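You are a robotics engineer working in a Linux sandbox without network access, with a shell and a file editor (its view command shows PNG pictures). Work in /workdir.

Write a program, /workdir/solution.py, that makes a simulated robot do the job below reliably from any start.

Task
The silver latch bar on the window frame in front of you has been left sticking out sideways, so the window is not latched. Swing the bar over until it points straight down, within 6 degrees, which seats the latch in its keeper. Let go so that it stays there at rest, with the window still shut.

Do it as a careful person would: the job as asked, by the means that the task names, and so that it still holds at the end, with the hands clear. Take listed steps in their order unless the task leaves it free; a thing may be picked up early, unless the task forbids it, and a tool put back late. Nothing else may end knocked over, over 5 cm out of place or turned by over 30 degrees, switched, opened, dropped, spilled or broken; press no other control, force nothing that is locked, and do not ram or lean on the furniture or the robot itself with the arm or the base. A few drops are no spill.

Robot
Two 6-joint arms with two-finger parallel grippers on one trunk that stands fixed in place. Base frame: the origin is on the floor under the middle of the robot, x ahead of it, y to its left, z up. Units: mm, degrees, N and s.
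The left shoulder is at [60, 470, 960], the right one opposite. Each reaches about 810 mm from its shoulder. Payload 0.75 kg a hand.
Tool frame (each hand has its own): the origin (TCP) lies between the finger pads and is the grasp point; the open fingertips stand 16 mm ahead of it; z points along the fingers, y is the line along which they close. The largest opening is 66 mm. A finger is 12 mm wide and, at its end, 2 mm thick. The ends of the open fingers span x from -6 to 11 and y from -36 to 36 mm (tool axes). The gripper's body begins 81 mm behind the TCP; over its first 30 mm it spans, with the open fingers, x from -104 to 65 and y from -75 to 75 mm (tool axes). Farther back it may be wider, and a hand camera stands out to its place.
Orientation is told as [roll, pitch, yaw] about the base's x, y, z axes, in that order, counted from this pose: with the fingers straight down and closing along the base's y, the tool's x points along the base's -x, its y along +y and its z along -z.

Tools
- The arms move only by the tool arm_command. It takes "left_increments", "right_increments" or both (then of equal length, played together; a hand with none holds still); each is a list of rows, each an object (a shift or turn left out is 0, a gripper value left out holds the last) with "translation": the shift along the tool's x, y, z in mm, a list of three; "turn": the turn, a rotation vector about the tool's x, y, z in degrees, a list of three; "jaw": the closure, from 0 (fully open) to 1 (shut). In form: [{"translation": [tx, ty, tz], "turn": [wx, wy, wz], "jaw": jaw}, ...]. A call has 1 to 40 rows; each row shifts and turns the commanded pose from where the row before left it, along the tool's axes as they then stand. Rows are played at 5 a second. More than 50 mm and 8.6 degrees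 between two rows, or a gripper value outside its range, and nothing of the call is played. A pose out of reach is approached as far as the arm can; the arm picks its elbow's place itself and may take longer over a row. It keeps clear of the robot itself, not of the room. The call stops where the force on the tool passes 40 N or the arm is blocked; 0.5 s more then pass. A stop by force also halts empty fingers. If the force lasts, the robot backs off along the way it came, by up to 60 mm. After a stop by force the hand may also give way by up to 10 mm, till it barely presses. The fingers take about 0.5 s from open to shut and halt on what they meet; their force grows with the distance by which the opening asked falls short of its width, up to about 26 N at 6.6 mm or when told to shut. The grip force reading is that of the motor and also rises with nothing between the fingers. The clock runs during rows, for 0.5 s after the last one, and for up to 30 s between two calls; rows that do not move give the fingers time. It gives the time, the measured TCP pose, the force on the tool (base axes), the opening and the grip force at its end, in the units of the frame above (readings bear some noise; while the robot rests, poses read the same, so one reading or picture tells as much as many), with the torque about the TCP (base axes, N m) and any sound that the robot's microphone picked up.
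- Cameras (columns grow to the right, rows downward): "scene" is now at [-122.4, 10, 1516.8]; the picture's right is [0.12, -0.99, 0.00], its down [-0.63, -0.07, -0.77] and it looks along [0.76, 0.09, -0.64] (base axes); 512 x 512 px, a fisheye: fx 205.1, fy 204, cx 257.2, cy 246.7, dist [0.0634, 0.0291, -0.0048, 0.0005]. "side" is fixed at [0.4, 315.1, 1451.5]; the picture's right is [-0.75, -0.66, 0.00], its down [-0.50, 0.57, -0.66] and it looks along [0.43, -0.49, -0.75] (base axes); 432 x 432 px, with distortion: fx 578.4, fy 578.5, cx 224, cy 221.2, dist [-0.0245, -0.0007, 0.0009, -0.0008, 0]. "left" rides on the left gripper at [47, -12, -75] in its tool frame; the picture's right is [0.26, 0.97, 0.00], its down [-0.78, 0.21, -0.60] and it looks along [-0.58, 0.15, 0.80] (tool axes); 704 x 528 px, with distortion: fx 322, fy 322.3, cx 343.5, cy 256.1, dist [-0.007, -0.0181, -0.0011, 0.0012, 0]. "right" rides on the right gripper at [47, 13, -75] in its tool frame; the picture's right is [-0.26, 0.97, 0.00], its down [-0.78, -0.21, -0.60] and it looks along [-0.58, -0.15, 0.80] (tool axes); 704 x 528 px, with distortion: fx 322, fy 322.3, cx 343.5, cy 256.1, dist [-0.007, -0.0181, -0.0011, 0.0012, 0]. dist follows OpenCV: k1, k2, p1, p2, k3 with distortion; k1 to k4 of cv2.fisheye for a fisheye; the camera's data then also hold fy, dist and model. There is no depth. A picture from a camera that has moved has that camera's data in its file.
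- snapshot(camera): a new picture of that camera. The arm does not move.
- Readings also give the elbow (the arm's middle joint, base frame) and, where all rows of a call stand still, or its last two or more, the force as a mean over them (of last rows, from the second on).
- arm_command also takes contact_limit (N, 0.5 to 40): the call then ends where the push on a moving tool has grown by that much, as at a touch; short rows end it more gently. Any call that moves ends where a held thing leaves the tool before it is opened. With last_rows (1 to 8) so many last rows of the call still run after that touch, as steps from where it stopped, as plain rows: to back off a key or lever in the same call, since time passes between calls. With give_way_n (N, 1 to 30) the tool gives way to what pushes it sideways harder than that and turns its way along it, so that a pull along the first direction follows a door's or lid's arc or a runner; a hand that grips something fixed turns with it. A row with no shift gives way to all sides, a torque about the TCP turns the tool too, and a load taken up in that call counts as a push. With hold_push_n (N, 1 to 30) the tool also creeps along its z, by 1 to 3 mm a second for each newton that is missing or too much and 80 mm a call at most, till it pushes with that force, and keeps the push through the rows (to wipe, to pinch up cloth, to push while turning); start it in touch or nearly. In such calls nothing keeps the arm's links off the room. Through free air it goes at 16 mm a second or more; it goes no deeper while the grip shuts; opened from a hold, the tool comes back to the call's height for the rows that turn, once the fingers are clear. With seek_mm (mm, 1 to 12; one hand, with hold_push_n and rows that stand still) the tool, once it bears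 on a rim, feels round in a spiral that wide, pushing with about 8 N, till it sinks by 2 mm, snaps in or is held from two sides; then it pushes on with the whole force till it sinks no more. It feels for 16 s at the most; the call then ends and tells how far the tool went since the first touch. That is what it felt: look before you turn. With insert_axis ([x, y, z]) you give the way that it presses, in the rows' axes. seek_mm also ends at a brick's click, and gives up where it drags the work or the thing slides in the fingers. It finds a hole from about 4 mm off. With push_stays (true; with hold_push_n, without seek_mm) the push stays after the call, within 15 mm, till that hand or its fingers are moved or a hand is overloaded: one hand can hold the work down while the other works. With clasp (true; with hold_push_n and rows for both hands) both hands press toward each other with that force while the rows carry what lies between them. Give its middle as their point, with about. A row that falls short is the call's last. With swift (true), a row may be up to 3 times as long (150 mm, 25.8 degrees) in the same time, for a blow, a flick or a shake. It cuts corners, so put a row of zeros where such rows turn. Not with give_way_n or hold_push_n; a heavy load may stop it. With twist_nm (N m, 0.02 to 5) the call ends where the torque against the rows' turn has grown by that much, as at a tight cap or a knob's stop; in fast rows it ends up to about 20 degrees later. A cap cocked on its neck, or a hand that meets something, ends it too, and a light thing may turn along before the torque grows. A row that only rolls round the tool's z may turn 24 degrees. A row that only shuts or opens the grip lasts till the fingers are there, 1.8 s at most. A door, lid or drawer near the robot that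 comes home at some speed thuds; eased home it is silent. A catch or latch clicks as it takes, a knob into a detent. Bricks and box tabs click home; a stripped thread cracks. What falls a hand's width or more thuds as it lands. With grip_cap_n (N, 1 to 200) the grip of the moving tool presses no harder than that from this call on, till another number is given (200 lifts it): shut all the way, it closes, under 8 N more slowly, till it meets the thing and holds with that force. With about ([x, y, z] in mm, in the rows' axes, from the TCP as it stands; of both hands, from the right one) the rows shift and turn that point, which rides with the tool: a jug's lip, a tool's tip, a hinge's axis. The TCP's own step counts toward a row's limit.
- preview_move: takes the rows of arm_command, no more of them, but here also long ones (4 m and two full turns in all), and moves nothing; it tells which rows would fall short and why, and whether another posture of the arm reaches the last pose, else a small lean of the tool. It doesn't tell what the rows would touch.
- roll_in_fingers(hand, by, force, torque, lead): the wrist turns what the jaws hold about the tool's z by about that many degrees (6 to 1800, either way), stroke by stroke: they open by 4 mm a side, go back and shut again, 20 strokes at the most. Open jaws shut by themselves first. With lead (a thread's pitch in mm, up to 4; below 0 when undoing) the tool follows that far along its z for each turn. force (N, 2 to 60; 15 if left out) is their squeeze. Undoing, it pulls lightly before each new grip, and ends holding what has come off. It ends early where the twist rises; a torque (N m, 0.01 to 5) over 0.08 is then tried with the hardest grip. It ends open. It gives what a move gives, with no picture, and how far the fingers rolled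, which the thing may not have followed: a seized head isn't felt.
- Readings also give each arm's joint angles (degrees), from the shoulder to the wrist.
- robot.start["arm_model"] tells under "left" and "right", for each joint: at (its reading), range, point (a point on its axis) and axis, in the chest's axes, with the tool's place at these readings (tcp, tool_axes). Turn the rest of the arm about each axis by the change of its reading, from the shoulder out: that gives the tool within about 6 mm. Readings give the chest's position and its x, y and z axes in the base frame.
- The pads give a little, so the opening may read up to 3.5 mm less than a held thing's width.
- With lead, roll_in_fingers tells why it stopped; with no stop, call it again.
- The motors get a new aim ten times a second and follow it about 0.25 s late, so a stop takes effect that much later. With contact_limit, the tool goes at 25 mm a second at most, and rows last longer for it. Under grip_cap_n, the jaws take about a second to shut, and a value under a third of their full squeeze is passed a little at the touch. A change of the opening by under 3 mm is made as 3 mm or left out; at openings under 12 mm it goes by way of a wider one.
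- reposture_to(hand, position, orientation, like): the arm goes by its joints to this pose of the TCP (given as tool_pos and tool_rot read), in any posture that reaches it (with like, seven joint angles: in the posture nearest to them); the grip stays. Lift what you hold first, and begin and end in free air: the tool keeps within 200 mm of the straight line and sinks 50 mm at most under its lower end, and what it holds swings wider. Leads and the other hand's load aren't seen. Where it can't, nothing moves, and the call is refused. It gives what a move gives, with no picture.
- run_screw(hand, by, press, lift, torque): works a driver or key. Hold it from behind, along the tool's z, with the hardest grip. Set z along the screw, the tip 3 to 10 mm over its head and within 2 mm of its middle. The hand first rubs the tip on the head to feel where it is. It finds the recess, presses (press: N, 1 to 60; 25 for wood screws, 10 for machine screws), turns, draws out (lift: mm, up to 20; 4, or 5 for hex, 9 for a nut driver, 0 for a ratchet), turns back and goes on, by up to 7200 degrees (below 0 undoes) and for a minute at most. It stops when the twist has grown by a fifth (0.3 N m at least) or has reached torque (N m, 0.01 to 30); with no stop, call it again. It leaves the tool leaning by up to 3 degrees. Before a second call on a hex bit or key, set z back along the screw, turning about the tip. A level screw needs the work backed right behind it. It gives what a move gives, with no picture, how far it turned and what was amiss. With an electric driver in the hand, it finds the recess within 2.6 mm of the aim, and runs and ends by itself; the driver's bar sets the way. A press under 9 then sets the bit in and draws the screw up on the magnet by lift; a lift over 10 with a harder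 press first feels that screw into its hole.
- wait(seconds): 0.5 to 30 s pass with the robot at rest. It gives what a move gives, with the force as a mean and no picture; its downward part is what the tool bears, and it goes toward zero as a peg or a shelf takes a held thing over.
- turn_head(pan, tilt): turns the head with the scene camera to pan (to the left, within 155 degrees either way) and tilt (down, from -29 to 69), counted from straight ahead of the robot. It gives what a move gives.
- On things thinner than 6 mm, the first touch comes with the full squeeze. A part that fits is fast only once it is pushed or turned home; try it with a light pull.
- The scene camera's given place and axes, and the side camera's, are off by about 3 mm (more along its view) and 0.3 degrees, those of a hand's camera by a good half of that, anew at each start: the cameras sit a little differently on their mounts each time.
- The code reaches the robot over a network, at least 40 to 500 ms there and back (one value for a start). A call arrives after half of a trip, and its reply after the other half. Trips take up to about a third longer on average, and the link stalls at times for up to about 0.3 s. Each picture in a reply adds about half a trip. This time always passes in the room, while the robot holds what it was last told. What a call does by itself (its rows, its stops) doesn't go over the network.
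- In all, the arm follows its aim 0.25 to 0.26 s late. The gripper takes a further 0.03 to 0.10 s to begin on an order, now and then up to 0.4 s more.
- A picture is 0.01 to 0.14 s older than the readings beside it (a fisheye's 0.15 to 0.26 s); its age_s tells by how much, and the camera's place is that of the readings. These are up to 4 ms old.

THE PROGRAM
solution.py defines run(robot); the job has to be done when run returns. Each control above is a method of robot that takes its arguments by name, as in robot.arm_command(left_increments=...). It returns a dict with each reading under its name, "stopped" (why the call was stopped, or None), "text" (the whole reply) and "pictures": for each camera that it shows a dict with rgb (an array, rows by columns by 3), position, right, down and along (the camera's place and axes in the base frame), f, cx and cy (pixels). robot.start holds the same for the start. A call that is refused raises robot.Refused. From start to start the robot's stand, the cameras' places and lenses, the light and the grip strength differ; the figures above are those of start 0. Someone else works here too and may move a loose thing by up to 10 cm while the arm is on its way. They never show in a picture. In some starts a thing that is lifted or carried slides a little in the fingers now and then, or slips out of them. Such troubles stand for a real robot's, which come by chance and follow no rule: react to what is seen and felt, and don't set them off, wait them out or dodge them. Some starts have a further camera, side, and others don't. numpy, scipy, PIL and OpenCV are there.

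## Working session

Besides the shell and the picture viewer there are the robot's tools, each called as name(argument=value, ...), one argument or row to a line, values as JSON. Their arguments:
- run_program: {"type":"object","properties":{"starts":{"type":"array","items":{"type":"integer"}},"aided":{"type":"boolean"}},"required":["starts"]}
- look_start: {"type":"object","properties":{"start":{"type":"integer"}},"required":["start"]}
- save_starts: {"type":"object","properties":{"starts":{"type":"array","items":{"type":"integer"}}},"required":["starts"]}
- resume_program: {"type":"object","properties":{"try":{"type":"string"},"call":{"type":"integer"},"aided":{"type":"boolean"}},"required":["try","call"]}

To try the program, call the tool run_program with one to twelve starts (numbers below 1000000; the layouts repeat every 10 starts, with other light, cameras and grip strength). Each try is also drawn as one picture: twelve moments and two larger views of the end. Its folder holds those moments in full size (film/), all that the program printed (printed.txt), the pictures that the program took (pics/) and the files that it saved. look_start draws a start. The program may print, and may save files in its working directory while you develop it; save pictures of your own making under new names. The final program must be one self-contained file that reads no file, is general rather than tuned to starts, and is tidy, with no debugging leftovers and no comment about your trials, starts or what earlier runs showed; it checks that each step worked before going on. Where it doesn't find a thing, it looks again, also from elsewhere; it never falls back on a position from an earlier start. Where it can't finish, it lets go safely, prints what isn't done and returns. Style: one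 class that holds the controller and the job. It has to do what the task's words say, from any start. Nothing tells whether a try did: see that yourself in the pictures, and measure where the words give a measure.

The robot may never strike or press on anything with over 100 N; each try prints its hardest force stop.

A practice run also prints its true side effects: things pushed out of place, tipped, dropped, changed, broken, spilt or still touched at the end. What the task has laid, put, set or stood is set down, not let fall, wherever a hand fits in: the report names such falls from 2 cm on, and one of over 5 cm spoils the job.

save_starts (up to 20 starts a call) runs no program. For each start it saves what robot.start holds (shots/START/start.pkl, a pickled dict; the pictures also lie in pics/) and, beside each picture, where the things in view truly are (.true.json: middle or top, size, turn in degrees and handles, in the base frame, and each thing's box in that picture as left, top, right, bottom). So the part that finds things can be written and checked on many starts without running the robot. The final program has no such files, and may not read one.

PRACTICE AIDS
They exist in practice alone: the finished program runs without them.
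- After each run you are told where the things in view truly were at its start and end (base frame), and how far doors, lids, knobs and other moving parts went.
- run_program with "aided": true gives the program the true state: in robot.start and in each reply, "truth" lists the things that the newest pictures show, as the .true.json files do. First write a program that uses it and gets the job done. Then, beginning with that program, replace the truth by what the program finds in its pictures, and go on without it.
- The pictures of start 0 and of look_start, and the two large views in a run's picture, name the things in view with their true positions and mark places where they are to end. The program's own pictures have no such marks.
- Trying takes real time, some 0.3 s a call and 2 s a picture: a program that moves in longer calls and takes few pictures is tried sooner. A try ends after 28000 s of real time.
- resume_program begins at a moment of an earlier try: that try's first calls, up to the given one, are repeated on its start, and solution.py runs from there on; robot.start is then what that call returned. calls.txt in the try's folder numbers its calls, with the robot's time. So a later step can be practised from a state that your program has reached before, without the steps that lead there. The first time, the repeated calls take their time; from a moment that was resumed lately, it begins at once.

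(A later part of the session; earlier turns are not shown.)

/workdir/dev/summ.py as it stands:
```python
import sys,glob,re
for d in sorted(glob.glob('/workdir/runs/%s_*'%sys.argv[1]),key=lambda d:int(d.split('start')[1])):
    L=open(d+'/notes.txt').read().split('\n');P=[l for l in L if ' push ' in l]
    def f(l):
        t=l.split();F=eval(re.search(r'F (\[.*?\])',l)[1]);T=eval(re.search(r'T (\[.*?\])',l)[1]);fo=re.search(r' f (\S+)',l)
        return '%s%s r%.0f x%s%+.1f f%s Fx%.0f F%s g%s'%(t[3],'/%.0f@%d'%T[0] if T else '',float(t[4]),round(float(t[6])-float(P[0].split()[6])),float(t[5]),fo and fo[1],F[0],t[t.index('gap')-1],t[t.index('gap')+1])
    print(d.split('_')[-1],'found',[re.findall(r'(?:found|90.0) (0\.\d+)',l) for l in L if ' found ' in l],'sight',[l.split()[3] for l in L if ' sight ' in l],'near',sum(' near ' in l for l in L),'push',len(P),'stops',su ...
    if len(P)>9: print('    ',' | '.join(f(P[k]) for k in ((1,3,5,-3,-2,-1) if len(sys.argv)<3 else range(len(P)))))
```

run_program(
  starts=[3,5,8,11,21],
  aided=true,
)

```text
start 3: the program ran to its end; ended at 172 s after 92 calls; force stops 2, the hardest at 44 N; side effects: none; picture: runs/020_start3/film.png
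truly, at the start (base frame, mm): left window handle middle [379.0, -33.0, 768.0], turned to 90.0 degrees (shut 0.0, open 90.0); left window sash middle [455.0, 370.0, 1165.0], turned to 0.0 degrees (shut 0.0, open 80.0)
truly, at the end (base frame, mm): left window handle middle [379.0, -75.0, 727.0], turned to -0.0 degrees (shut 0.0, open 90.0); left window sash middle [455.0, 370.0, 1165.0], turned to 0.0 degrees (shut 0.0, open 80.0)
truly, parts that move: left window handle turns from 0 (shut) to 90 (open) degrees: 90 at the start, -0 to 90 on the way, -0 at the end; left window sash turns from 0 (shut) to 80 (open) degrees: 0 at the start, 0 to 0 on the way, 0 at the end
  !! 21 ['stopped in row 4 (left hand): the force on the tool passed its limit at 44 N (the readings are from after the stop); the commanded pose is now the m
The bar is held up short of its stop; easing it back.
Backing off: test cut
  !! 81 ['stopped in row 2 (left hand): the force on the tool passed its limit at 40 N (the readings are from after the stop); the commanded pose is now the m
Latched: the bar stands 0.1 degrees from straight down.

start 5: the program ran to its end; ended at 179 s after 92 calls; force stops 3, the hardest at 50 N; side effects: none; picture: runs/020_start5/film.png
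truly, at the start (base frame, mm): left window handle middle [329.0, -33.0, 768.0], turned to 90.0 degrees (shut 0.0, open 90.0); left window sash middle [405.0, 370.0, 1165.0], turned to 0.0 degrees (shut 0.0, open 80.0)
truly, at the end (base frame, mm): left window handle middle [329.0, -75.0, 727.0], turned to 0.0 degrees (shut 0.0, open 90.0); left window sash middle [405.0, 370.0, 1165.0], turned to 0.0 degrees (shut 0.0, open 80.0)
truly, parts that move: left window handle turns from 0 (shut) to 90 (open) degrees: 90 at the start, -0 to 90 on the way, 0 at the end; left window sash turns from 0 (shut) to 80 (open) degrees: 0 at the start, 0 to 0 on the way, 0 at the end
  !! 21 ['stopped in row 3 (left hand): the force on the tool passed its limit at 50 N (the readings are from after the stop); the commanded pose is now the m
  !! 22 ['stopped in row 4 (left hand): the force on the tool passed its limit at 48 N (the readings are from after the stop); the commanded pose is now the m
The bar is held up short of its stop; easing it back.
Backing off: test cut
  !! 81 ['stopped in row 2 (left hand): the force on the tool passed its limit at 40 N (the readings are from after the stop); the commanded pose is now the m
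Latched: the bar stands 0.5 degrees from straight down.

start 8: the program ran to its end; ended at 122 s after 77 calls; force stops 1, the hardest at 40 N; side effects: none; picture: runs/020_start8/film.png
truly, at the start (base frame, mm): left window handle middle [329.0, -33.0, 768.0], turned to 90.0 degrees (shut 0.0, open 90.0); left window sash middle [405.0, 370.0, 1165.0], turned to 0.0 degrees (shut 0.0, open 80.0)
truly, at the end (base frame, mm): left window handle middle [329.0, -75.0, 727.0], turned to -0.0 degrees (shut 0.0, open 90.0); left window sash middle [405.0, 370.0, 1165.0], turned to -0.0 degrees (shut 0.0, open 80.0)
truly, parts that move: left window handle turns from 0 (shut) to 90 (open) degrees: 90 at the start, -0 to 90 on the way, -0 at the end; left window sash turns from 0 (shut) to 80 (open) degrees: 0 at the start, 0 to 0 on the way, -0 at the end
Backing off: the bar slipped out of the fingertips
Backing off: test cut
  !! 66 ['stopped in row 2 (left hand): the force on the tool passed its limit at 40 N (the readings are from after the stop); the commanded pose is now the m
Latched: the bar stands 0.1 degrees from straight down.

start 11: the program ran to its end; ended at 145 s after 95 calls; force stops 2, the hardest at 40 N; side effects: none; picture: runs/020_start11/film.png
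truly, at the start (base frame, mm): left window handle middle [329.0, 17.0, 768.0], turned to 90.0 degrees (shut 0.0, open 90.0); left window sash middle [405.0, 420.0, 1165.0], turned to 0.0 degrees (shut 0.0, open 80.0)
truly, at the end (base frame, mm): left window handle middle [329.0, -25.0, 727.0], turned to 0.0 degrees (shut 0.0, open 90.0); left window sash middle [405.0, 420.0, 1165.0], turned to 0.0 degrees (shut 0.0, open 80.0)
truly, parts that move: left window handle turns from 0 (shut) to 90 (open) degrees: 90 at the start, -0 to 90 on the way, 0 at the end; left window sash turns from 0 (shut) to 80 (open) degrees: 0 at the start, 0 to 0 on the way, 0 at the end
  !! 21 ['stopped in row 2 (left hand): the force on the tool passed its limit at 40 N (the readings are from after the stop); the commanded pose is now the m
The bar is held up short of its stop; easing it back.
Backing off: test cut
  !! 83 ['heard: thud']
  !! 84 ['stopped in row 3 (left hand): the force on the tool passed its limit at 40 N (the readings are from after the stop); the commanded pose is now the m
Latched: the bar stands 0.3 degrees from straight down.

start 21: the program ran to its end; ended at 172 s after 99 calls; force stops 2, the hardest at 42 N; side effects: none; picture: runs/020_start21/film.png
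truly, at the start (base frame, mm): left window handle middle [329.0, 17.0, 768.0], turned to 90.0 degrees (shut 0.0, open 90.0); left window sash middle [405.0, 420.0, 1165.0], turned to 0.0 degrees (shut 0.0, open 80.0)
truly, at the end (base frame, mm): left window handle middle [329.0, -25.0, 727.0], turned to 0.0 degrees (shut 0.0, open 90.0); left window sash middle [405.0, 420.0, 1165.0], turned to 0.0 degrees (shut 0.0, open 80.0)
truly, parts that move: left window handle turns from 0 (shut) to 90 (open) degrees: 90 at the start, -0 to 90 on the way, 0 at the end; left window sash turns from 0 (shut) to 80 (open) degrees: 0 at the start, 0 to 0 on the way, 0 at the end
  !! 22 ['stopped in row 3 (left hand): the force on the tool passed its limit at 42 N (the readings are from after the stop); the commanded pose is now the m
The bar is held up short of its stop; easing it back.
Backing off: test cut
  !! 88 ['stopped in row 2 (left hand): the force on the tool passed its limit at 40 N (the readings are from after the stop); the commanded pose is now the m
Latched: the bar stands 0.4 degrees from straight down.
```

```bash
cd /workdir && python3 dev/summ.py 020 all | cut -c1-1200; grep -h -E " free | sash " runs/020_*/notes.txt | cut -c1-150
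```

```text
start3 found [['0.62', '0.83']] sight ['0.73', '0.79', '0.75'] near 11 push 21 stops 2 meas [('0.81', '70.0'), ('0.77', '70.1'), ('0.7', '11.0'), ('0.73', '11.1'), ('0.71', '0.02'), ('0.7', '-0.21')]
     91.3/90@413 r103 x0-3.6 f0.0 Fx0 F11 g8.5 | 85.2/84@413 r103 x-1-2.7 f2.2 Fx-4 F21 g8.9 | 77.6/76@410 r102 x-2-4.5 f3.8 Fx-4 F20 g8.9 | 70.4/69@409 r102 x-3-4.5 f4.7 Fx-6 F25 g8.9 | 70.1/68@409 r100 x-5-2.3 f6.1 Fx2 F2 g8.1 | 69.4/68@413 r108 x-1+0.9 f0.0 Fx-12 F26 g9.6 | 61.9/61@413 r107 x-1+0.9 f2.1 Fx-14 F27 g10.0 | 54.0/53@413 r107 x-1+0.6 f3.6 Fx-16 F28 g10.0 | 44.7/43@413 r106 x0+0.1 f5.1 Fx-11 F23 g6.7 | 35.9/34@413 r107 x0+0.2 f4.6 Fx-13 F30 g9.6 | 26.9/25@413 r107 x0+0.3 f5.0 Fx-12 F30 g9.6 | 18.0/16@413 r106 x0+0.2 f4.9 Fx-14 F31 g9.6 | 11.7/10@413 r106 x0-0.0 fNone Fx-13 F32 g9.6 | 9.9/8@413 r110 x0-0.3 f0.0 Fx-13 F32 g8.1 | 7.7/6@413 r111 x0+0.1 f2.0 Fx-14 F31 g8.5 | 5.7/4@413 r110 x0+0.3 f3.0 Fx-13 F31 g8.5 | 4.6/3@413 r111 x0-0.1 f3.5 Fx-14 F33 g8.5 | 3.5/2@413 r110 x0+0.0 f4.2 Fx-13 F33 g8.5 | 2.6/1@413 r110 x0-0.1 f4.6 Fx-14 F33 g8.5 | 1.8/0@413 r110 x0+0.1 f5.1 Fx-12 F33 g8.5 | 1.6/-0@413 r111 x0+0.1 f5.7 Fx-1 F2 g8.9
start5 found [['0.71', '0.88']] sight ['0.77', '0.81', '0.73'] near 10 push 22 stops 3 meas [('0.59', '68.3'), ('0.75', '68.5'), ('0.64', '7.1'), ('0.78', '6.7'), ('0.79', '0.16'), ('0.76', '-1.1')]
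     90.6/90@363 r102 x0-3.4 f0.0 Fx-2 F15 g8.4 | 85.1/84@363 r100 x-1-3.2 f2.0 Fx-8 F25 g8.6 | 79.2/78@363 r99 x-2-2.2 f4.0 Fx-3 F22 g9.0 | 71.6/70@362 r99 x-3-2.8 f6.2 Fx-2 F22 g9.2 | 69.1/68@361 r98 x-4-1.9 f7.4 Fx-2 F5 g7.9 | 69.4/68@361 r96 x-4-0.2 f7.4 Fx-3 F8 g7.7 | 66.8/65@363 r109 x-3+1.0 f0.0 Fx-10 F26 g8.0 | 58.6/57@363 r108 x-3+1.4 f1.5 Fx-14 F29 g7.2 | 49.9/48@363 r108 x-2+1.2 f2.7 Fx-13 F26 g7.6 | 40.6/39@363 r107 x-2+1.0 f3.2 Fx-10 F28 g7.7 | 31.4/30@363 r107 x-2+1.0 f2.7 Fx-10 F28 g7.8 | 22.8/21@363 r107 x-1+0.8 f2.2 Fx-10 F30 g7.9 | 14.5/13@363 r106 x-1+1.3 f2.9 Fx-10 F30 g7.9 | 9.6/8@363 r106 x-1+0.9 fNone Fx-13 F32 g7.8 | 6.1/4@363 r110 x0+1.1 f0.0 Fx-10 F31 g8.4 | 5.6/4@363 r110 x0+0.6 f2.1 Fx-9 F27 g8.6 | 5.0/3@363 r110 x0+0.5 f3.5 Fx-11 F31 g8.4 | 4.1/2@363 r111 x0+0.3 f4.6 Fx-11 F31 g8.5 | 3.3/2@363 r110 x0+0.1 f5.4 Fx-10 F30 g8.4 | 2.6/1@363 r110 x0+0.2 f6.0 Fx-11 F30 g8.4 | 1.6/0@363 r110 x0+0.0 f6.6 Fx-10 F29 g8.6 | 1.5/-0@363 r110 x0+0.5 f7.0 Fx0 F4 g8.3
start8 found [['0.69', '0.82']] sight ['0.74', '0.75', '0.71'] near 9 push 21 stops 1 meas [('0.48', '68.9'), ('0.65', '67.3'), ('0.7', '8.1'), ('0.62', '8.2'), ('0.71', '0.17'), ('0.7', '-0.34')]
     90.9/90@363 r102 x0-3.2 f0.0 Fx-3 F15 g8.5 | 85.6/85@363 r99 x-1-3.2 f2.1 Fx-6 F22 g8.8 | 79.5/79@363 r98 x-2-4.2 f4.3 Fx-4 F21 g9.2 | 72.6/72@362 r98 x-3-4.2 f6.4 Fx-2 F21 g9.2 | 58.0/67@362 r115 x-4-14.6 fNone Fx-4 F12 g8.5 | 66.8/66@363 r105 x0-0.7 f0.0 Fx-7 F25 g8.8 | 59.3/58@363 r103 x-1+0.7 f1.8 Fx-7 F24 g9.9 | 51.1/50@363 r103 x0+0.7 f3.9 Fx-11 F27 g9.9 | 42.0/41@363 r103 x0+0.7 f5.5 Fx-10 F24 g7.5 | 33.0/32@363 r102 x0+0.3 f5.2 Fx-11 F29 g7.8 | 23.7/23@363 r102 x0+0.1 f5.1 Fx-10 F30 g8.2 | 15.4/14@363 r102 x0-0.1 f4.7 Fx-10 F31 g8.2 | 9.8/9@363 r102 x0+0.0 fNone Fx-12 F33 g8.5 | 7.4/7@363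 r112 x0-0.1 f0.0 Fx-11 F31 g7.8 | 5.9/5@363 r112 x0+0.0 f2.3 Fx-11 F30 g8.2 | 4.6/4@363 r112 x0+0.2 f3.1 Fx-10 F31 g8.2 | 3.4/3@363 r112 x0+0.2 f3.8 Fx-10 F31 g8.2 | 2.5/2@363 r112 x0-0.0 f4.1 Fx-10 F31 g8.2 | 1.5/1@363 r112 x0-0.1 f4.6 Fx-11 F30 g8.2 | 0.69/-0@363 r113 x0+0.1 f4.9 Fx-13 F38 g8.5 | 0.75/-0@363 r113 x0+0.1 f5.5 Fx-1 F3 g8.5
start11 found [['0.71', '0.73']] sight ['0.75', '0.77', '0.74'] near 13 push 22 stops 2 meas [('0.57', '74.1'), ('0.74', '72.5'), ('0.62', '9.8'), ('0.61', '9.5'), ('0.75', '0.34'), ('0.73', '-1.0')]
     90.5/90@363 r104 x0-2.1 f0.0 Fx-2 F15 g7.6 | 83.3/83@362 r104 x-1-3.0 f2.1 Fx-5 F21 g7.9 | 75.7/75@359 r104 x-2-4.8 f3.5 Fx-6 F22 g7.9 | 69.6/69@357 r103 x-3-4.8 f4.7 Fx-9 F34 g7.9 | 69.6/69@357 r102 x-4-3.5 f7.8 Fx-2 F4 g7.3 | 72.4/71@363 r109 x0+3.2 f0.0 Fx-12 F27 g7.9 | 64.3/63@363 r109 x2+2.4 f2.2 Fx-16 F28 g8.2 | 56.1/55@363 r109 x2+1.7 f3.4 Fx-14 F29 g8.6 | 47.1/46@363 r108 x3+1.2 f4.8 Fx-12 F28 g8.2 | 38.6/37@363 r108 x3+0.8 f4.8 Fx-13 F30 g8.2 | 30.0/28@363 r108 x3+0.3 f6.0 Fx-13 F30 g7.9 | 21.6/20@363 r108 x3+0.7 f6.8 Fx-11 F30 g7.9 | 14.8/13@363 r107 x4+0.2 f7.9 Fx-12 F32 g7.9 | 10.0/8@363 r107 x4+0.1 fNone Fx-12 F33 g7.9 | 9.0/7@363 r111 x4+0.6 f0.0 Fx-11 F25 g8.6 | 8.2/7@363 r111 x4+0.7 f2.5 Fx-12 F32 g8.6 | 6.9/5@363 r111 x4+0.3 f4.7 Fx-14 F32 g8.6 | 5.8/4@363 r110 x4+0.3 f6.1 Fx-14 F33 g8.6 | 4.7/3@363 r110 x4-0.1 f7.2 Fx-14 F32 g8.6 | 3.2/2@363 r110 x4+0.4 f8.0 Fx-13 F31 g8.6 | 1.7/-0@363 r109 x4+0.1 f8.1 Fx-16 F35 g8.2 | 1.9/-0@363 r109 x4+0.4 f8.0 Fx-1 F1 g8.6
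start21 found [['0.66', '0.72']] sight ['0.71', '0.72', '0.7'] near 16 push 21 stops 2 meas [('0.67', '73.3'), ('0.7', '71.5'), ('0.68', '8.7'), ('0.73', '6.6'), ('0.74', '9.1'), ('0.77', '-0.04'), ('0.79', '0.8')]
     90.5/90@363 r104 x0-2.1 f0.0 Fx-1 F16 g8.5 | 84.1/84@361 r103 x-1-3.6 f2.1 Fx-4 F22 g8.8 | 76.5/76@358 r104 x-2-5.4 f3.9 Fx-5 F22 g8.8 | 70.0/69@357 r103 x-3-5.0 f5.1 Fx-7 F32 g8.8 | 69.6/68@357 r102 x-5-3.2 f7.8 Fx-1 F4 g8.2 | 71.7/71@363 r107 x0+1.7 f0.0 Fx-11 F28 g9.5 | 64.7/64@363 r106 x0+1.4 f2.4 Fx-16 F30 g9.9 | 57.0/56@363 r106 x0+1.3 f4.9 Fx-14 F28 g10.2 | 48.3/47@363 r106 x1+0.8 f7.1 Fx-13 F29 g7.1 | 39.8/39@363 r106 x1+0.5 f7.6 Fx-12 F29 g7.1 | 30.6/29@363 r106 x1+0.4 f8.9 Fx-13 F31 g7.1 | 21.3/20@363 r105 x1+0.3 f8.4 Fx-12 F32 g7.1 | 14.4/13@363 r105 x1+0.3 f7.9 Fx-12 F33 g7.1 | 9.4/8@363 r105 x2+0.0 fNone Fx-14 F34 g7.1 | 8.5/6@363 r106 x2+2.2 f0.0 Fx-14 F31 g7.8 | 8.1/6@363 r106 x2+1.4 f2.6 Fx-11 F28 g7.5 | 7.4/5@363 r105 x2+0.7 f4.9 Fx-15 F34 g7.5 | 6.0/4@363 r103 x3+0.1 f6.8 Fx-14 F34 g7.5 | 3.7/2@363 r101 x3-0.9 f7.8 Fx-15 F33 g7.8 | 2.3/1@363 r100 x2-1.3 f7.5 Fx-16 F34 g8.2 | 1.6/-0@363 r100 x2-0.9 f7.6 Fx0 F3 g8.2
26 free 16 [ 0.2 -0.1 -0.1] | F [-1.2, 0.5, -10.6] 11 gap 16.2 q [ 41 -29 -30] T [(68.8, 357.0)]
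27 free 22 [ 0.3 -0.2  0.2] | F [-7.4, 3.8, -13.3] 16 gap 16.2 q [ 41 -29 -30] T [(69.0, 357.0)]
28 free 28 [5.5 0.4 2.6] | F [-3.8, 5.0, -22.0] 23 gap 16.5 q [ 41 -29 -31] T [(70.8, 363.0)]
29 free 32 [6.  0.4 3.1] | F [-9.3, 3.0, -21.3] 23 gap 16.5 q [ 41 -30 -31] T [(71.2, 363.0)]
30 free 36 [5.9 0.4 4.3] | F [-13.0, 9.2, -18.4] 24 gap 16.5 q [ 41 -30 -32] T [(72.0, 363.0)]
31 free 8 [5.9 0.7 4.7] | F [-12.2, 10.2, 4.8] 17 gap 16.2 q [ 41 -30 -32] T [(72.1, 363.0)]
32 free 14 [6.  0.5 4.6] | F [-19.4, 8.0, 5.7] 22 gap 16.2 q [ 41 -30 -32] T [(72.1, 363.0)]
33 free 0 [6.  1.  4.9] | F [-3.0, 7.6, 3.3] 9 gap 16.2 q [ 41 -30 -32] T [(72.1, 363.0)]
95 sash 0.54 -0.56
27 free 16 [ 0.1 -0.1 -0.1] | F [-2.0, -0.6, -11.0] 11 gap 16.7 q [ 40 -28 -29] T [(68.8, 357.0)]
28 free 22 [ 0.2 -0.2  0.2] | F [-8.5, 3.9, -14.3] 17 gap 16.7 q [ 40 -28 -30] T [(69.0, 357.0)]
29 free 28 [4.2 0.7 1.8] | F [-0.4, -0.1, -21.1] 21 gap 16.7 q [ 40 -28 -30] T [(70.4, 362.0)]
30 free 32 [5.5 0.5 3.1] | F [-7.5, 4.3, -19.1] 21 gap 16.7 q [ 40 -28 -31] T [(71.3, 363.0)]
31 free 36 [5.6 0.  3.7] | F [-11.4, 12.0, -18.1] 25 gap 16.7 q [ 41 -28 -31] T [(71.5, 363.0)]
32 free 8 [5.5 0.2 4.6] | F [-10.2, 4.8, 3.2] 12 gap 16.7 q [ 40 -28 -32] T [(71.6, 363.0)]
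33 free 14 [ 5.4 -0.2  4.3] | F [-21.4, 8.1, 2.1] 23 gap 16.7 q [ 40 -27 -31] T [(71.6, 363.0)]
34 free 0 [5.2 0.4 4.6] | F [-1.8, 6.8, 2.6] 7 gap 16.7 q [ 40 -27 -31] T [(71.6, 363.0)]
99 sash 0.59 -1.1
26 free 16 [0.1 0.  0.1] | F [-5.5, 3.5, -11.0] 13 gap 16.6 q [ 46 -40 -22] T [(68.5, 409.0)]
27 free 22 [0.2 0.  0.3] | F [-10.9, 11.3, -9.5] 18 gap 16.6 q [ 46 -40 -22] T [(68.6, 409.0)]
28 free 28 [0.3 0.  0.7] | F [-18.8, 17.2, -13.0] 29 gap 16.6 q [ 46 -42 -22] T [(68.8, 409.0)]
29 free 32 [4.  0.3 2.2] | F [-16.5, 16.1, -17.7] 29 gap 16.6 q [ 46 -42 -22] T [(69.9, 413.0)]
30 free 36 [4.2 0.2 2.3] | F [-24.2, 25.6, -16.4] 39 gap 16.6 q [ 46 -43 -23] T [(70.1, 413.0)]
31 free 8 [4.1 0.3 2.4] | F [-14.3, 9.5, 3.7] 18 gap 16.6 q [ 46 -43 -22] T [(70.1, 413.0)]
32 free 14 [4.3 0.2 2.3] | F [-21.9, 7.8, 1.8] 23 gap 16.6 q [ 46 -44 -22] T [(70.0, 413.0)]
33 free 0 [4.  0.3 2.4] | F [2.4, 1.5, 0.1] 3 gap 16.6 q [ 45 -44 -22] T [(70.0, 413.0)]
92 sash 0.67 -0.76
27 free 16 [-0.3 -0.5  0.2] | F [-5.8, 6.1, -11.8] 14 gap 16.6 q [ 43 -23 -24] T [(68.0, 361.0)]
28 free 22 [-0.2 -0.7  0.2] | F [-11.0, 11.8, -11.6] 20 gap 16.6 q [ 43 -23 -24] T [(68.1, 361.0)]
29 free 28 [-0.1 -1.   0.4] | F [-12.9, 13.8, -13.1] 23 gap 16.6 q [ 43 -23 -24] T [(68.2, 361.0)]
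30 free 32 [ 0.9 -1.8  1.7] | F [-14.1, 13.9, -18.7] 27 gap 16.8 q [ 43 -22 -24] T [(68.5, 363.0)]
31 free 36 [ 0.9 -2.7  2.5] | F [-24.6, 26.8, -13.7] 39 gap 16.8 q [ 43 -22 -25] T [(68.7, 363.0)]
32 free 8 [ 1.4 -2.5  2.8] | F [-13.1, 6.6, 2.1] 15 gap 16.7 q [ 43 -22 -25] T [(68.7, 363.0)]
33 free 14 [ 1.3 -2.8  2.8] | F [-24.2, 14.8, 6.4] 29 gap 16.7 q [ 43 -21 -24] T [(68.7, 363.0)]
34 free 0 [ 1.1 -2.3  2.7] | F [-3.1, 6.1, 3.8] 8 gap 16.7 q [ 43 -21 -24] T [(68.6, 363.0)]
92 sash 0.69 0.38
77 sash 0.62 -0.63
```

```bash
cd /workdir && cat dev/final.sh && ./dev/final.sh; cd /workdir; wc -l solution.py; cat solution.py | head -400
```

```text
cd /workdir/dev; python3 - <<'E'
s=open('core.py').read()+open('job.py').read()
s=s.replace('    def note(self, *a):\n        pass\n\n','')
open('../solution.py','w').write(''.join(l for l in s.splitlines(True) if 'self.note(' not in l))
E
713 solution.py
"""Latch a window by swinging its handle from sideways to straight down.

The hand cameras find the handle by its outline. The window's own lines tell how
each camera really stands, which the joint readings give only roughly. One hand then
takes the bar in the notch between its nearly closed fingertips and pushes it round
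to its stop, and the other hand's camera checks the result.

Units: mm, degrees, N. The bar's angle is 0 straight down and +90 to the robot's left.
"""
from itertools import product

import cv2
import numpy as np
from scipy.optimize import least_squares
from scipy.spatial.transform import Rotation

AHEAD, LEFT, UP = np.eye(3)
FINGERS_DOWN = np.diag([-1.0, 1.0, -1.0])
SIGN = {"left": 1, "right": -1}

# The handle's shape, from its pivot on the face of the sash.
BAR_LENGTH = 120.3
BAR_STANDOFF = np.polyfit([0, 0.5, 1], [42.0, 42.1, 39.7], 2)
BAR_RADIUS = np.polyfit([0, 0.5, 1], [9.1, 8.55, 7.5], 2)
NECK_RADIUS = 10.3
NECK_FOOT = 7.3
WORKSPACE = np.array([[280, -400, 550], [620, 400, 1250]])

# The robot: edges of an open fingertip (tool axes), and joint stiffness in N m/rad.
FINGERTIP = np.array([[-13.9, 37.0, -14.0], [-0.5, 32.7, 16.0], [10.0, 32.7, 16.0], [14.2, 51.7, -14.0]])
FULL_OPENING = 66.0
WRIST = np.array([0.0, 0.0, -199.7])
JOINT_STIFFNESS = np.array([140.0, 180.0, np.inf, 200.0, 45.0, 50.0, 12.0])
JOINT_DOUBT = np.radians([1.0, 1.0, 1.0, 1.0, 2.5, 2.5, 2.5])

# The push.
PUSH_POSTURE = [55, 0, 0, 135, -20, -25, 0]  # forearm unrolled, wrist bent back
NOTCH_GAP = 8.0
GRIP_GAP = 32.0
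PUSH_RADIUS = 108.0
TILT = 15.0
LEAN = (58.0, 45.0)
MAX_PUSH = 30.0
SHUTTING_FORCE = ((30, 55), (0.5, 3.5))  # at these angles of the bar, so much force toward the window
FAIR_MATCH = 0.4
GOOD_MATCH = 0.55
GOOD_ANGLE = 3.0


class Trouble(Exception):
    """A step did not work."""


def unit(v):
    return v / np.linalg.norm(v, axis=-1, keepdims=True)


def turn_matrix(radians):
    return Rotation.from_rotvec(radians).as_matrix()


def turn_vector(matrix):
    return Rotation.from_matrix(matrix).as_rotvec()


def tool_axes(roll_pitch_yaw):
    return Rotation.from_euler("xyz", roll_pitch_yaw, degrees=True).as_matrix() @ FINGERS_DOWN


def straight_rows(start, goal, step):
    """The rows of an arm command from one pose (position, axes) straight to another."""
    (position, axes), (goal_position, goal_axes) = start, goal
    shift, turn = goal_position - position, turn_vector(axes.T @ goal_axes)
    count = int(np.clip(np.ceil(max(np.linalg.norm(shift) / step, np.degrees(np.linalg.norm(turn)) / 5)), 1, 40))
    return [{"translation": (shift / count @ axes @ turn_matrix(turn * k / count)).tolist(),
             "turn": np.degrees(turn / count).tolist()} for k in range(count)]


def in_workspace(points):
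    return bool(((points > WORKSPACE[0]) & (points < WORKSPACE[1])).all())


def bar_direction(angle):
    return np.sin(np.radians(angle)) * LEFT - np.cos(np.radians(angle)) * UP


def bar_axis(pivot, angle, parts):
    """Points on the bar's centre line, at these parts of its length."""
    return (pivot + np.multiply.outer(parts * BAR_LENGTH, bar_direction(angle))
            - np.multiply.outer(np.polyval(BAR_STANDOFF, parts), AHEAD))


def project(view, points):
    local = (points - view["eye"]) @ view["axes"].T
    return view["focal"] * local[..., :2] / np.maximum(local[..., 2:], 1.0) + view["centre"]


def sight_lines(view, pixels):
    flat = (pixels - view["centre"]) / view["focal"]
    return unit(np.column_stack([flat, np.ones(len(flat))]) @ view["axes"])


def edge_pixels(view, points, tangents):
    """Where edge points show in the picture, and the edges' normals there."""
    pixels = project(view, points)
    along = unit(project(view, points + tangents) - pixels)
    return pixels, along[:, ::-1] * [1, -1]


def edge_field(image, floor):
    """Edges as two channels, (cos, sin) of twice their angle: in units of the grain, and saturated."""
    gx, gy = cv2.Sobel(image, -1, 1, 0, scale=1 / 8), cv2.Sobel(image, -1, 0, 1, scale=1 / 8)
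    energy = (gx * gx + gy * gy).mean(2)
    grain = max(floor, 8 * float(np.median(energy)))
    raw = np.dstack([(gx * gx - gy * gy).mean(2), (2 * gx * gy).mean(2)]) / grain
    return raw, raw / (energy / grain + 1)[..., None]


def smoothed(image, blur=1.0):
    return cv2.GaussianBlur(image.astype(np.float32), (0, 0), blur)


def doubled(normals):
    x, y = normals.T
    return np.column_stack([x * x - y * y, 2 * x * y])


def edge_match(view, field, points, tangents, weights, shifts):
    """How well an outline lies on the picture's edges, -1 to 1, for each shift of it."""
    wanted = (doubled(edge_pixels(view, points, tangents)[1]) * weights[:, None]).ravel()
    scores = []
    for some in np.array_split(shifts, len(shifts) // 5000 + 1):
        pixels = project(view, points + some[:, None]).astype(np.float32)
        scores.append(cv2.remap(field, pixels, None, cv2.INTER_LINEAR).reshape(len(some), -1) @ wanted)
    return np.concatenate(scores)


def lattice(*ranges):
    return np.stack(np.meshgrid(*ranges, indexing="ij"), -1).reshape(-1, len(ranges))


def tube_sides(centres, along, radii, eye):
    """The two lines that bound a round tube as seen from the eye."""
    toward = eye - centres
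    toward -= (toward * along).sum(1, keepdims=True) * along
    sine = np.minimum(radii / np.linalg.norm(toward, axis=1), 0.99)[:, None]
    toward = unit(toward)
    side = np.cross(along, toward) * np.sqrt(1 - sine ** 2)
    return np.vstack([centres + radii[:, None] * (sine * toward + s * side) for s in (1, -1)])


def handle_outline(pivot, angle, eye):
    """Points, tangents and weights of the handle's outline; hidden points weigh nothing."""
    parts = np.linspace(0.1, 0.97, 16)
    centres = bar_axis(pivot, angle, parts)
    along = unit(bar_axis(pivot, angle, parts + 0.01) - centres)
    bar = tube_sides(centres, along, np.polyval(BAR_RADIUS, parts), eye)

    around = np.linspace(0, 2 * np.pi, 16, endpoint=False)[:, None]
    across = np.cross(AHEAD, bar_direction(angle))
    end_out = np.cos(around) * np.cross(across, along[-1]) + np.sin(around) * across
    end = bar_axis(pivot, angle, 1.0) + np.polyval(BAR_RADIUS, 1.0) * end_out
    to_eye = unit(eye - end)
    end_seen = (to_eye @ along[-1] > 0.1) | ((to_eye * end_out).sum(1) > 0)

    neck_centres = pivot - np.linspace(NECK_FOOT + 3, 40, 8)[:, None] * AHEAD
    neck = tube_sides(neck_centres, np.tile(AHEAD, (8, 1)), np.full(8, NECK_RADIUS), eye)
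    foot_out = np.cos(around) * LEFT + np.sin(around) * UP
    foot = pivot - NECK_FOOT * AHEAD + NECK_RADIUS * foot_out
    foot_seen = (unit(eye - foot) * foot_out).sum(1) > 0.15

    behind = np.vstack([neck, foot])
    to_bar = bar_axis(pivot, angle, np.linspace(0, 1, 25)) - behind[:, None]
    nearer = (to_bar * unit(eye - behind)[:, None]).sum(2)
    hidden = (((to_bar ** 2).sum(2) - nearer ** 2 < NECK_RADIUS ** 2) & (nearer > -5)).any(1)

    groups = ((0.45, np.ones(32)), (0.2, end_seen), (0.25, ~hidden[:16]), (0.1, foot_seen & ~hidden[16:]))
    weights = np.concatenate([share * seen / max(seen.sum(), 6) for share, seen in groups])
    tangents = np.vstack([along, along, np.cross(along[-1], end_out),
                          np.tile(AHEAD, (16, 1)), np.cross(AHEAD, foot_out)])
    return np.vstack([bar, end, behind]), tangents, weights / weights.sum()


def attitude_error(view):
    """The turn vector that makes the window's lines in the picture level and upright, or None."""
    grey = cv2.cvtColor(view["rgb"], cv2.COLOR_RGB2GRAY)
    lines = cv2.createLineSegmentDetector().detect(grey)[0]
    if lines is None:
        return None
    ends = lines.reshape(-1, 2, 2)
    lengths = np.linalg.norm(ends[:, 1] - ends[:, 0], axis=1)
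    dark = (grey < 0.4 * np.percentile(grey, 85)).astype(np.uint8)
    fingers = cv2.dilate(cv2.erode(dark, np.ones((9, 9))), np.ones((17, 17)))
    middles = np.clip(ends.mean(1).astype(int), 0, np.array(grey.shape[::-1]) - 1)
    keep = (lengths > 25) & (fingers[middles[:, 1], middles[:, 0]] == 0)
    if keep.sum() < 10:
        return None
    first, second, lengths = sight_lines(view, ends[keep, 0]), sight_lines(view, ends[keep, 1]), lengths[keep]
    normals, sights = unit(np.cross(first, second)), unit(first + second)

    def slants(turns):
        """Each line's slant from level and from upright, in radians."""
        directions = turn_matrix(turns)[..., 1:, :]
        return directions @ normals.T / np.sqrt(np.maximum(1 - (directions @ sights.T) ** 2, 0.02))

    turns = lattice(*[np.radians(np.arange(-11, 11.5))] * 3)
    votes = np.exp(-0.5 * (np.abs(slants(turns)).min(1) / 0.012) ** 2) @ lengths
    turn = turns[(votes * np.exp(-0.5 * (turns ** 2).sum(1) / np.radians(12) ** 2)).argmax()]
    for spread in (0.015, 0.008, 0.005):
        pick = np.abs(slants(turn)).argmin(0), np.arange(len(lengths))
        weights = np.sqrt(lengths / 50) * np.exp(-0.25 * (slants(turn)[pick] / spread) ** 2)
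        fit = least_squares(lambda t: np.append(slants(t)[pick] * weights / 0.005, t / 0.1), turn)
        turn = fit.x
    doubt = np.degrees(np.sqrt(np.trace(np.linalg.inv(fit.jac.T @ fit.jac))))
    return turn if doubt < 1.0 else None


def make_view(picture):
    """An undistorted picture with its edges and its camera."""
    focal, centre = np.array([picture["f"], picture["fy"]]), np.array([picture["cx"], picture["cy"]])
    lens = np.array([[focal[0], 0, centre[0]], [0, focal[1], centre[1]], [0, 0, 1]])
    rgb = cv2.undistort(np.ascontiguousarray(picture["rgb"]), lens, np.array(picture["dist"], float))
    smooth = smoothed(rgb)
    strength, edges = edge_field(smooth, 2.0)
    sharp_edges = edge_field(smooth - smoothed(smooth, 1.2), 0.05)[1]  # blind to the shading of round things
    return {"rgb": rgb, "strength": strength, "edges": edges, "sharp_edges": sharp_edges,
            "focal": focal, "centre": centre,
            "eye": np.array(picture["position"], float),
            "axes": np.array([picture[k] for k in ("right", "down", "along")], float)}


def snap_to_edges(view, pivot, angle, doubt, angle_free):
    """Refine the handle's place, and its angle if that is free, to a fraction of a pixel."""
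    first = state = np.append(pivot, angle)
    for reach in (4, 3, 2):
        points, tangents, weights = handle_outline(state[:3], state[3], view["eye"])
        pixels, normals = edge_pixels(view, points, tangents)
        steps = np.arange(-reach, reach + 0.1, 0.25)
        probes = (pixels[:, None] + steps[:, None] * normals[:, None]).astype(np.float32)
        profile = (cv2.remap(view["strength"], probes, None, cv2.INTER_CUBIC) * doubled(normals)[:, None]).sum(2)
        inner = profile[:, 1:-1]
        peaks = np.where((inner > profile[:, :-2]) & (inner >= profile[:, 2:]) & (inner > 0), inner, 0)
        best = (peaks ** 0.25 * np.exp(-0.8 * (steps[1:-1] / reach) ** 2)).argmax(1)
        height = peaks[np.arange(len(best)), best]
        found = pixels + steps[1:-1][best, None] * normals
        trust = np.sqrt(height / (height + 4)) * (weights > 0)

        def misfit(s):
            off = ((project(view, handle_outline(s[:3], s[3], view["eye"])[0]) - found) * normals).sum(1)
            return np.append(trust * off, (s - first) / [doubt, doubt, doubt, 10 if angle_free else 0.01])

        state = least_squares(misfit, state, loss="cauchy", f_scale=0.7, max_nfev=15).x
    return state[:3], state[3]


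def fit_handle(view, pivot, angles, reach):
    """The handle's (score, pivot, angle) that fits best within reach of a guess."""
    def scores(place, angle, shifts):
        return edge_match(view, view["sharp_edges"], *handle_outline(place, angle, view["eye"]), shifts)

    fits = []
    for angle in angles:
        sight = bar_axis(pivot, angle, 0.3) - view["eye"]
        step = np.linalg.norm(sight) / view["focal"][0]
        sideways = unit(np.cross(sight, AHEAD + UP))
        plane = lattice(*[np.arange(-reach, reach + step, step)] * 2) @ [sideways, np.cross(unit(sight), sideways)]
        for depth in np.linspace(-reach, reach, int(reach / 2) + 1):
            shifts = plane + depth * unit(sight)
            found = scores(pivot, angle, shifts)
            fits.append((found.max(), pivot + shifts[found.argmax()], angle))
    snapped = [snap_to_edges(view, place, angle, reach / 4, len(angles) > 1)
               for _, place, angle in best_distinct(fits, 3, 6)]
    return max(((scores(place, angle, np.zeros((1, 3)))[0], place, angle) for place, angle in snapped),
               key=lambda fit: fit[0])


def search_handle(view, half=12, keep=20):
    """Guesses (score, pivot, angle) at a sideways handle, from tiles of the picture at half size."""
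    pad = 2 * half + 1
    field = edge_field(smoothed(cv2.resize(view["rgb"], None, fx=0.5, fy=0.5, interpolation=cv2.INTER_AREA)), 2.0)[1]
    height, width = field.shape[:2]
    tiles = np.lib.stride_tricks.sliding_window_view(
        np.pad(field, ((pad, pad), (pad, pad), (0, 0))), (pad, pad), axis=(0, 1))
    guesses = []
    for tile in lattice(np.arange(half, width, pad), np.arange(half, height, pad)):
        sight = sight_lines(view, 2.0 * tile[None])[0]
        for distance, angle in lattice(np.geomspace(200, 650, 20), (90, -90)):
            offset = bar_axis(np.zeros(3), angle, 0.3)
            pivot = view["eye"] + distance * sight - offset
            if not in_workspace(pivot):
                continue
            points, tangents, weights = handle_outline(pivot, angle, view["eye"])
            pixels, normals = edge_pixels(view, points, tangents)
            corner = np.clip(np.round(pixels / 2 - 0.25).astype(int) + pad - half, 0, [width + pad, height + pad])
            scores = np.tensordot(doubled(normals) * weights[:, None], tiles[corner[:, 1], corner[:, 0]], 2)
            best = tile + np.array(np.unravel_index(scores.argmax(), scores.shape))[::-1] - half
            place = view["eye"] + distance * sight_lines(view, 2.0 * best[None])[0] - offset
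            guesses.append((scores.max(), place, angle))
    return best_distinct(guesses, keep)


def best_distinct(guesses, keep, apart=25):
    """The best guesses (score, place, angle) that differ from each other."""
    chosen = []
    for guess in sorted(guesses, key=lambda guess: -guess[0]):
        if all(np.linalg.norm(guess[1] - other[1]) > apart or guess[2] != other[2] for other in chosen):
            chosen.append(guess)
            if len(chosen) == keep:
                break
    return chosen


def cross_fits(views):
    """The handle's fit in each of two views, where their guesses' sight lines cross; or None."""
    corner = bar_axis(np.zeros(3), 0, 0.0)
    eyes = np.array([view["eye"] for view in views])
    crossings = []
    for first, second in product(*[view["guesses"] for view in views]):
        lines = unit(np.array([first[1], second[1]]) + corner - eyes)
        ranges = np.linalg.lstsq(lines.T * [1, -1], eyes[1] - eyes[0], rcond=None)[0]
        places = eyes + ranges[:, None] * lines - corner
        if first[2] == second[2] and in_workspace(places) and np.linalg.norm(places[0] - places[1]) < 40:
            crossings.append((first[0] + second[0], places, first[2]))
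    pairs = [[fit_handle(view, place, [angle], 24) for view, place in zip(views, places)]
             for _, places, angle in best_distinct(crossings, 5)]
    pairs = [(a, b) for a, b in pairs if min(a[0], b[0]) > FAIR_MATCH and a[0] + b[0] > 2 * GOOD_MATCH
             and np.linalg.norm(a[1] - b[1]) < 50]
    return max(pairs, key=lambda pair: pair[0][0] + pair[1][0], default=None)


def fingertip_shift(views):
    """How far the open fingertips show from where they should, in views given in tool axes."""
    parts = np.linspace(0.1, 0.9, 8)[:, None]
    lines = [(a * [1, s, 1], b * [1, s, 1]) for a, b in zip(FINGERTIP, FINGERTIP[1:]) for s in (1, -1)]
    points = np.vstack([a + parts * (b - a) for a, b in lines])
    tangents = np.vstack([np.tile(unit(b - a), (len(parts), 1)) for a, b in lines])
    field = np.mean([smoothed(view["edges"]) for view in views], 0)
    shifts = lattice(*[np.arange(-8, 8.1, step) for step in (0.5, 0.33, 1.0)])
    scores = edge_match(views[0], field, points, tangents, np.full(len(points), 1 / len(points)), shifts)
    return shifts[scores.argmax()] if scores.max() > 0.25 else np.zeros(3)


class WindowLatcher:
    def __init__(self, robot):
        self.robot = robot
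        self.reading = robot.start
        self.aim = {hand: self.pose(hand) for hand in SIGN}
        self.levellings = {hand: [] for hand in SIGN}        # joint axes, and the attitude error seen with them
        self.offsets = {hand: np.zeros(7) for hand in SIGN}  # what the joint readings are off by
        self.finger_views = {hand: [] for hand in SIGN}
        self.hand = None           # the working hand: the one on whose side the bar sticks out
        self.watcher = None        # the other hand, whose camera checks the work
        self.pivot = None          # the handle's pivot as the working hand finds it
        self.watched_pivot = None  # the pivot as the other hand sees it,
        self.watcher_home = None   # and from where
        self.angle = None
        self.gripping = False
        self.tip_shift = None      # how far the fingertips lie from where the hand's camera expects them
        self.lag = np.zeros(3)     # how far the working hand trails its aim on the way to the bar

    # ---- controller

    def pose(self, hand):
        return np.array(self.reading[f"{hand}_tool_pos"]), tool_axes(self.reading[f"{hand}_tool_rot"])

    def call(self, control, hand, goal, arguments):
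        """Run a control that ends at the goal; tell whether it ran without a stop."""
        try:
            self.reading = control(**arguments)
        except self.robot.Refused as refusal:
            raise Trouble(f"a move of the {hand} hand was refused: {refusal}") from refusal
        self.aim[hand] = self.pose(hand) if self.reading["stopped"] else goal
        return not self.reading["stopped"]

    def move(self, hand, goal, step=20.0):
        """Go straight to the goal in rows of this length; a stop for the bar easing out of the notch is no harm."""
        for _ in range(3):
            rows = straight_rows(self.aim[hand], goal, step)
            if self.call(self.robot.arm_command, hand, goal, {f"{hand}_increments": rows}):
                return True
            if "left the tool" not in str(self.reading["stopped"]):
                break
        return False

    def check_arrival(self, hand, goal):
        if self.reading["stopped"]:
            raise Trouble(f"the {hand} hand was stopped: {self.reading['stopped']}")
        if np.linalg.norm(self.pose(hand)[0] - goal[0]) > 45:
            raise Trouble(f"the {hand} hand cannot reach {goal[0].round()}")

    def travel(self, hand, goal, step=20.0):
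        """A move through free air, which has to arrive."""
        self.move(hand, goal, step)
        self.check_arrival(hand, goal)

    def reposture(self, hand, goal, joint_angles):
        """Go by the joints, to the posture nearest to these angles."""
        position, axes = goal
        angles = Rotation.from_matrix(axes @ FINGERS_DOWN).as_euler("xyz", degrees=True)
        self.call(self.robot.reposture_to, hand, goal,
```

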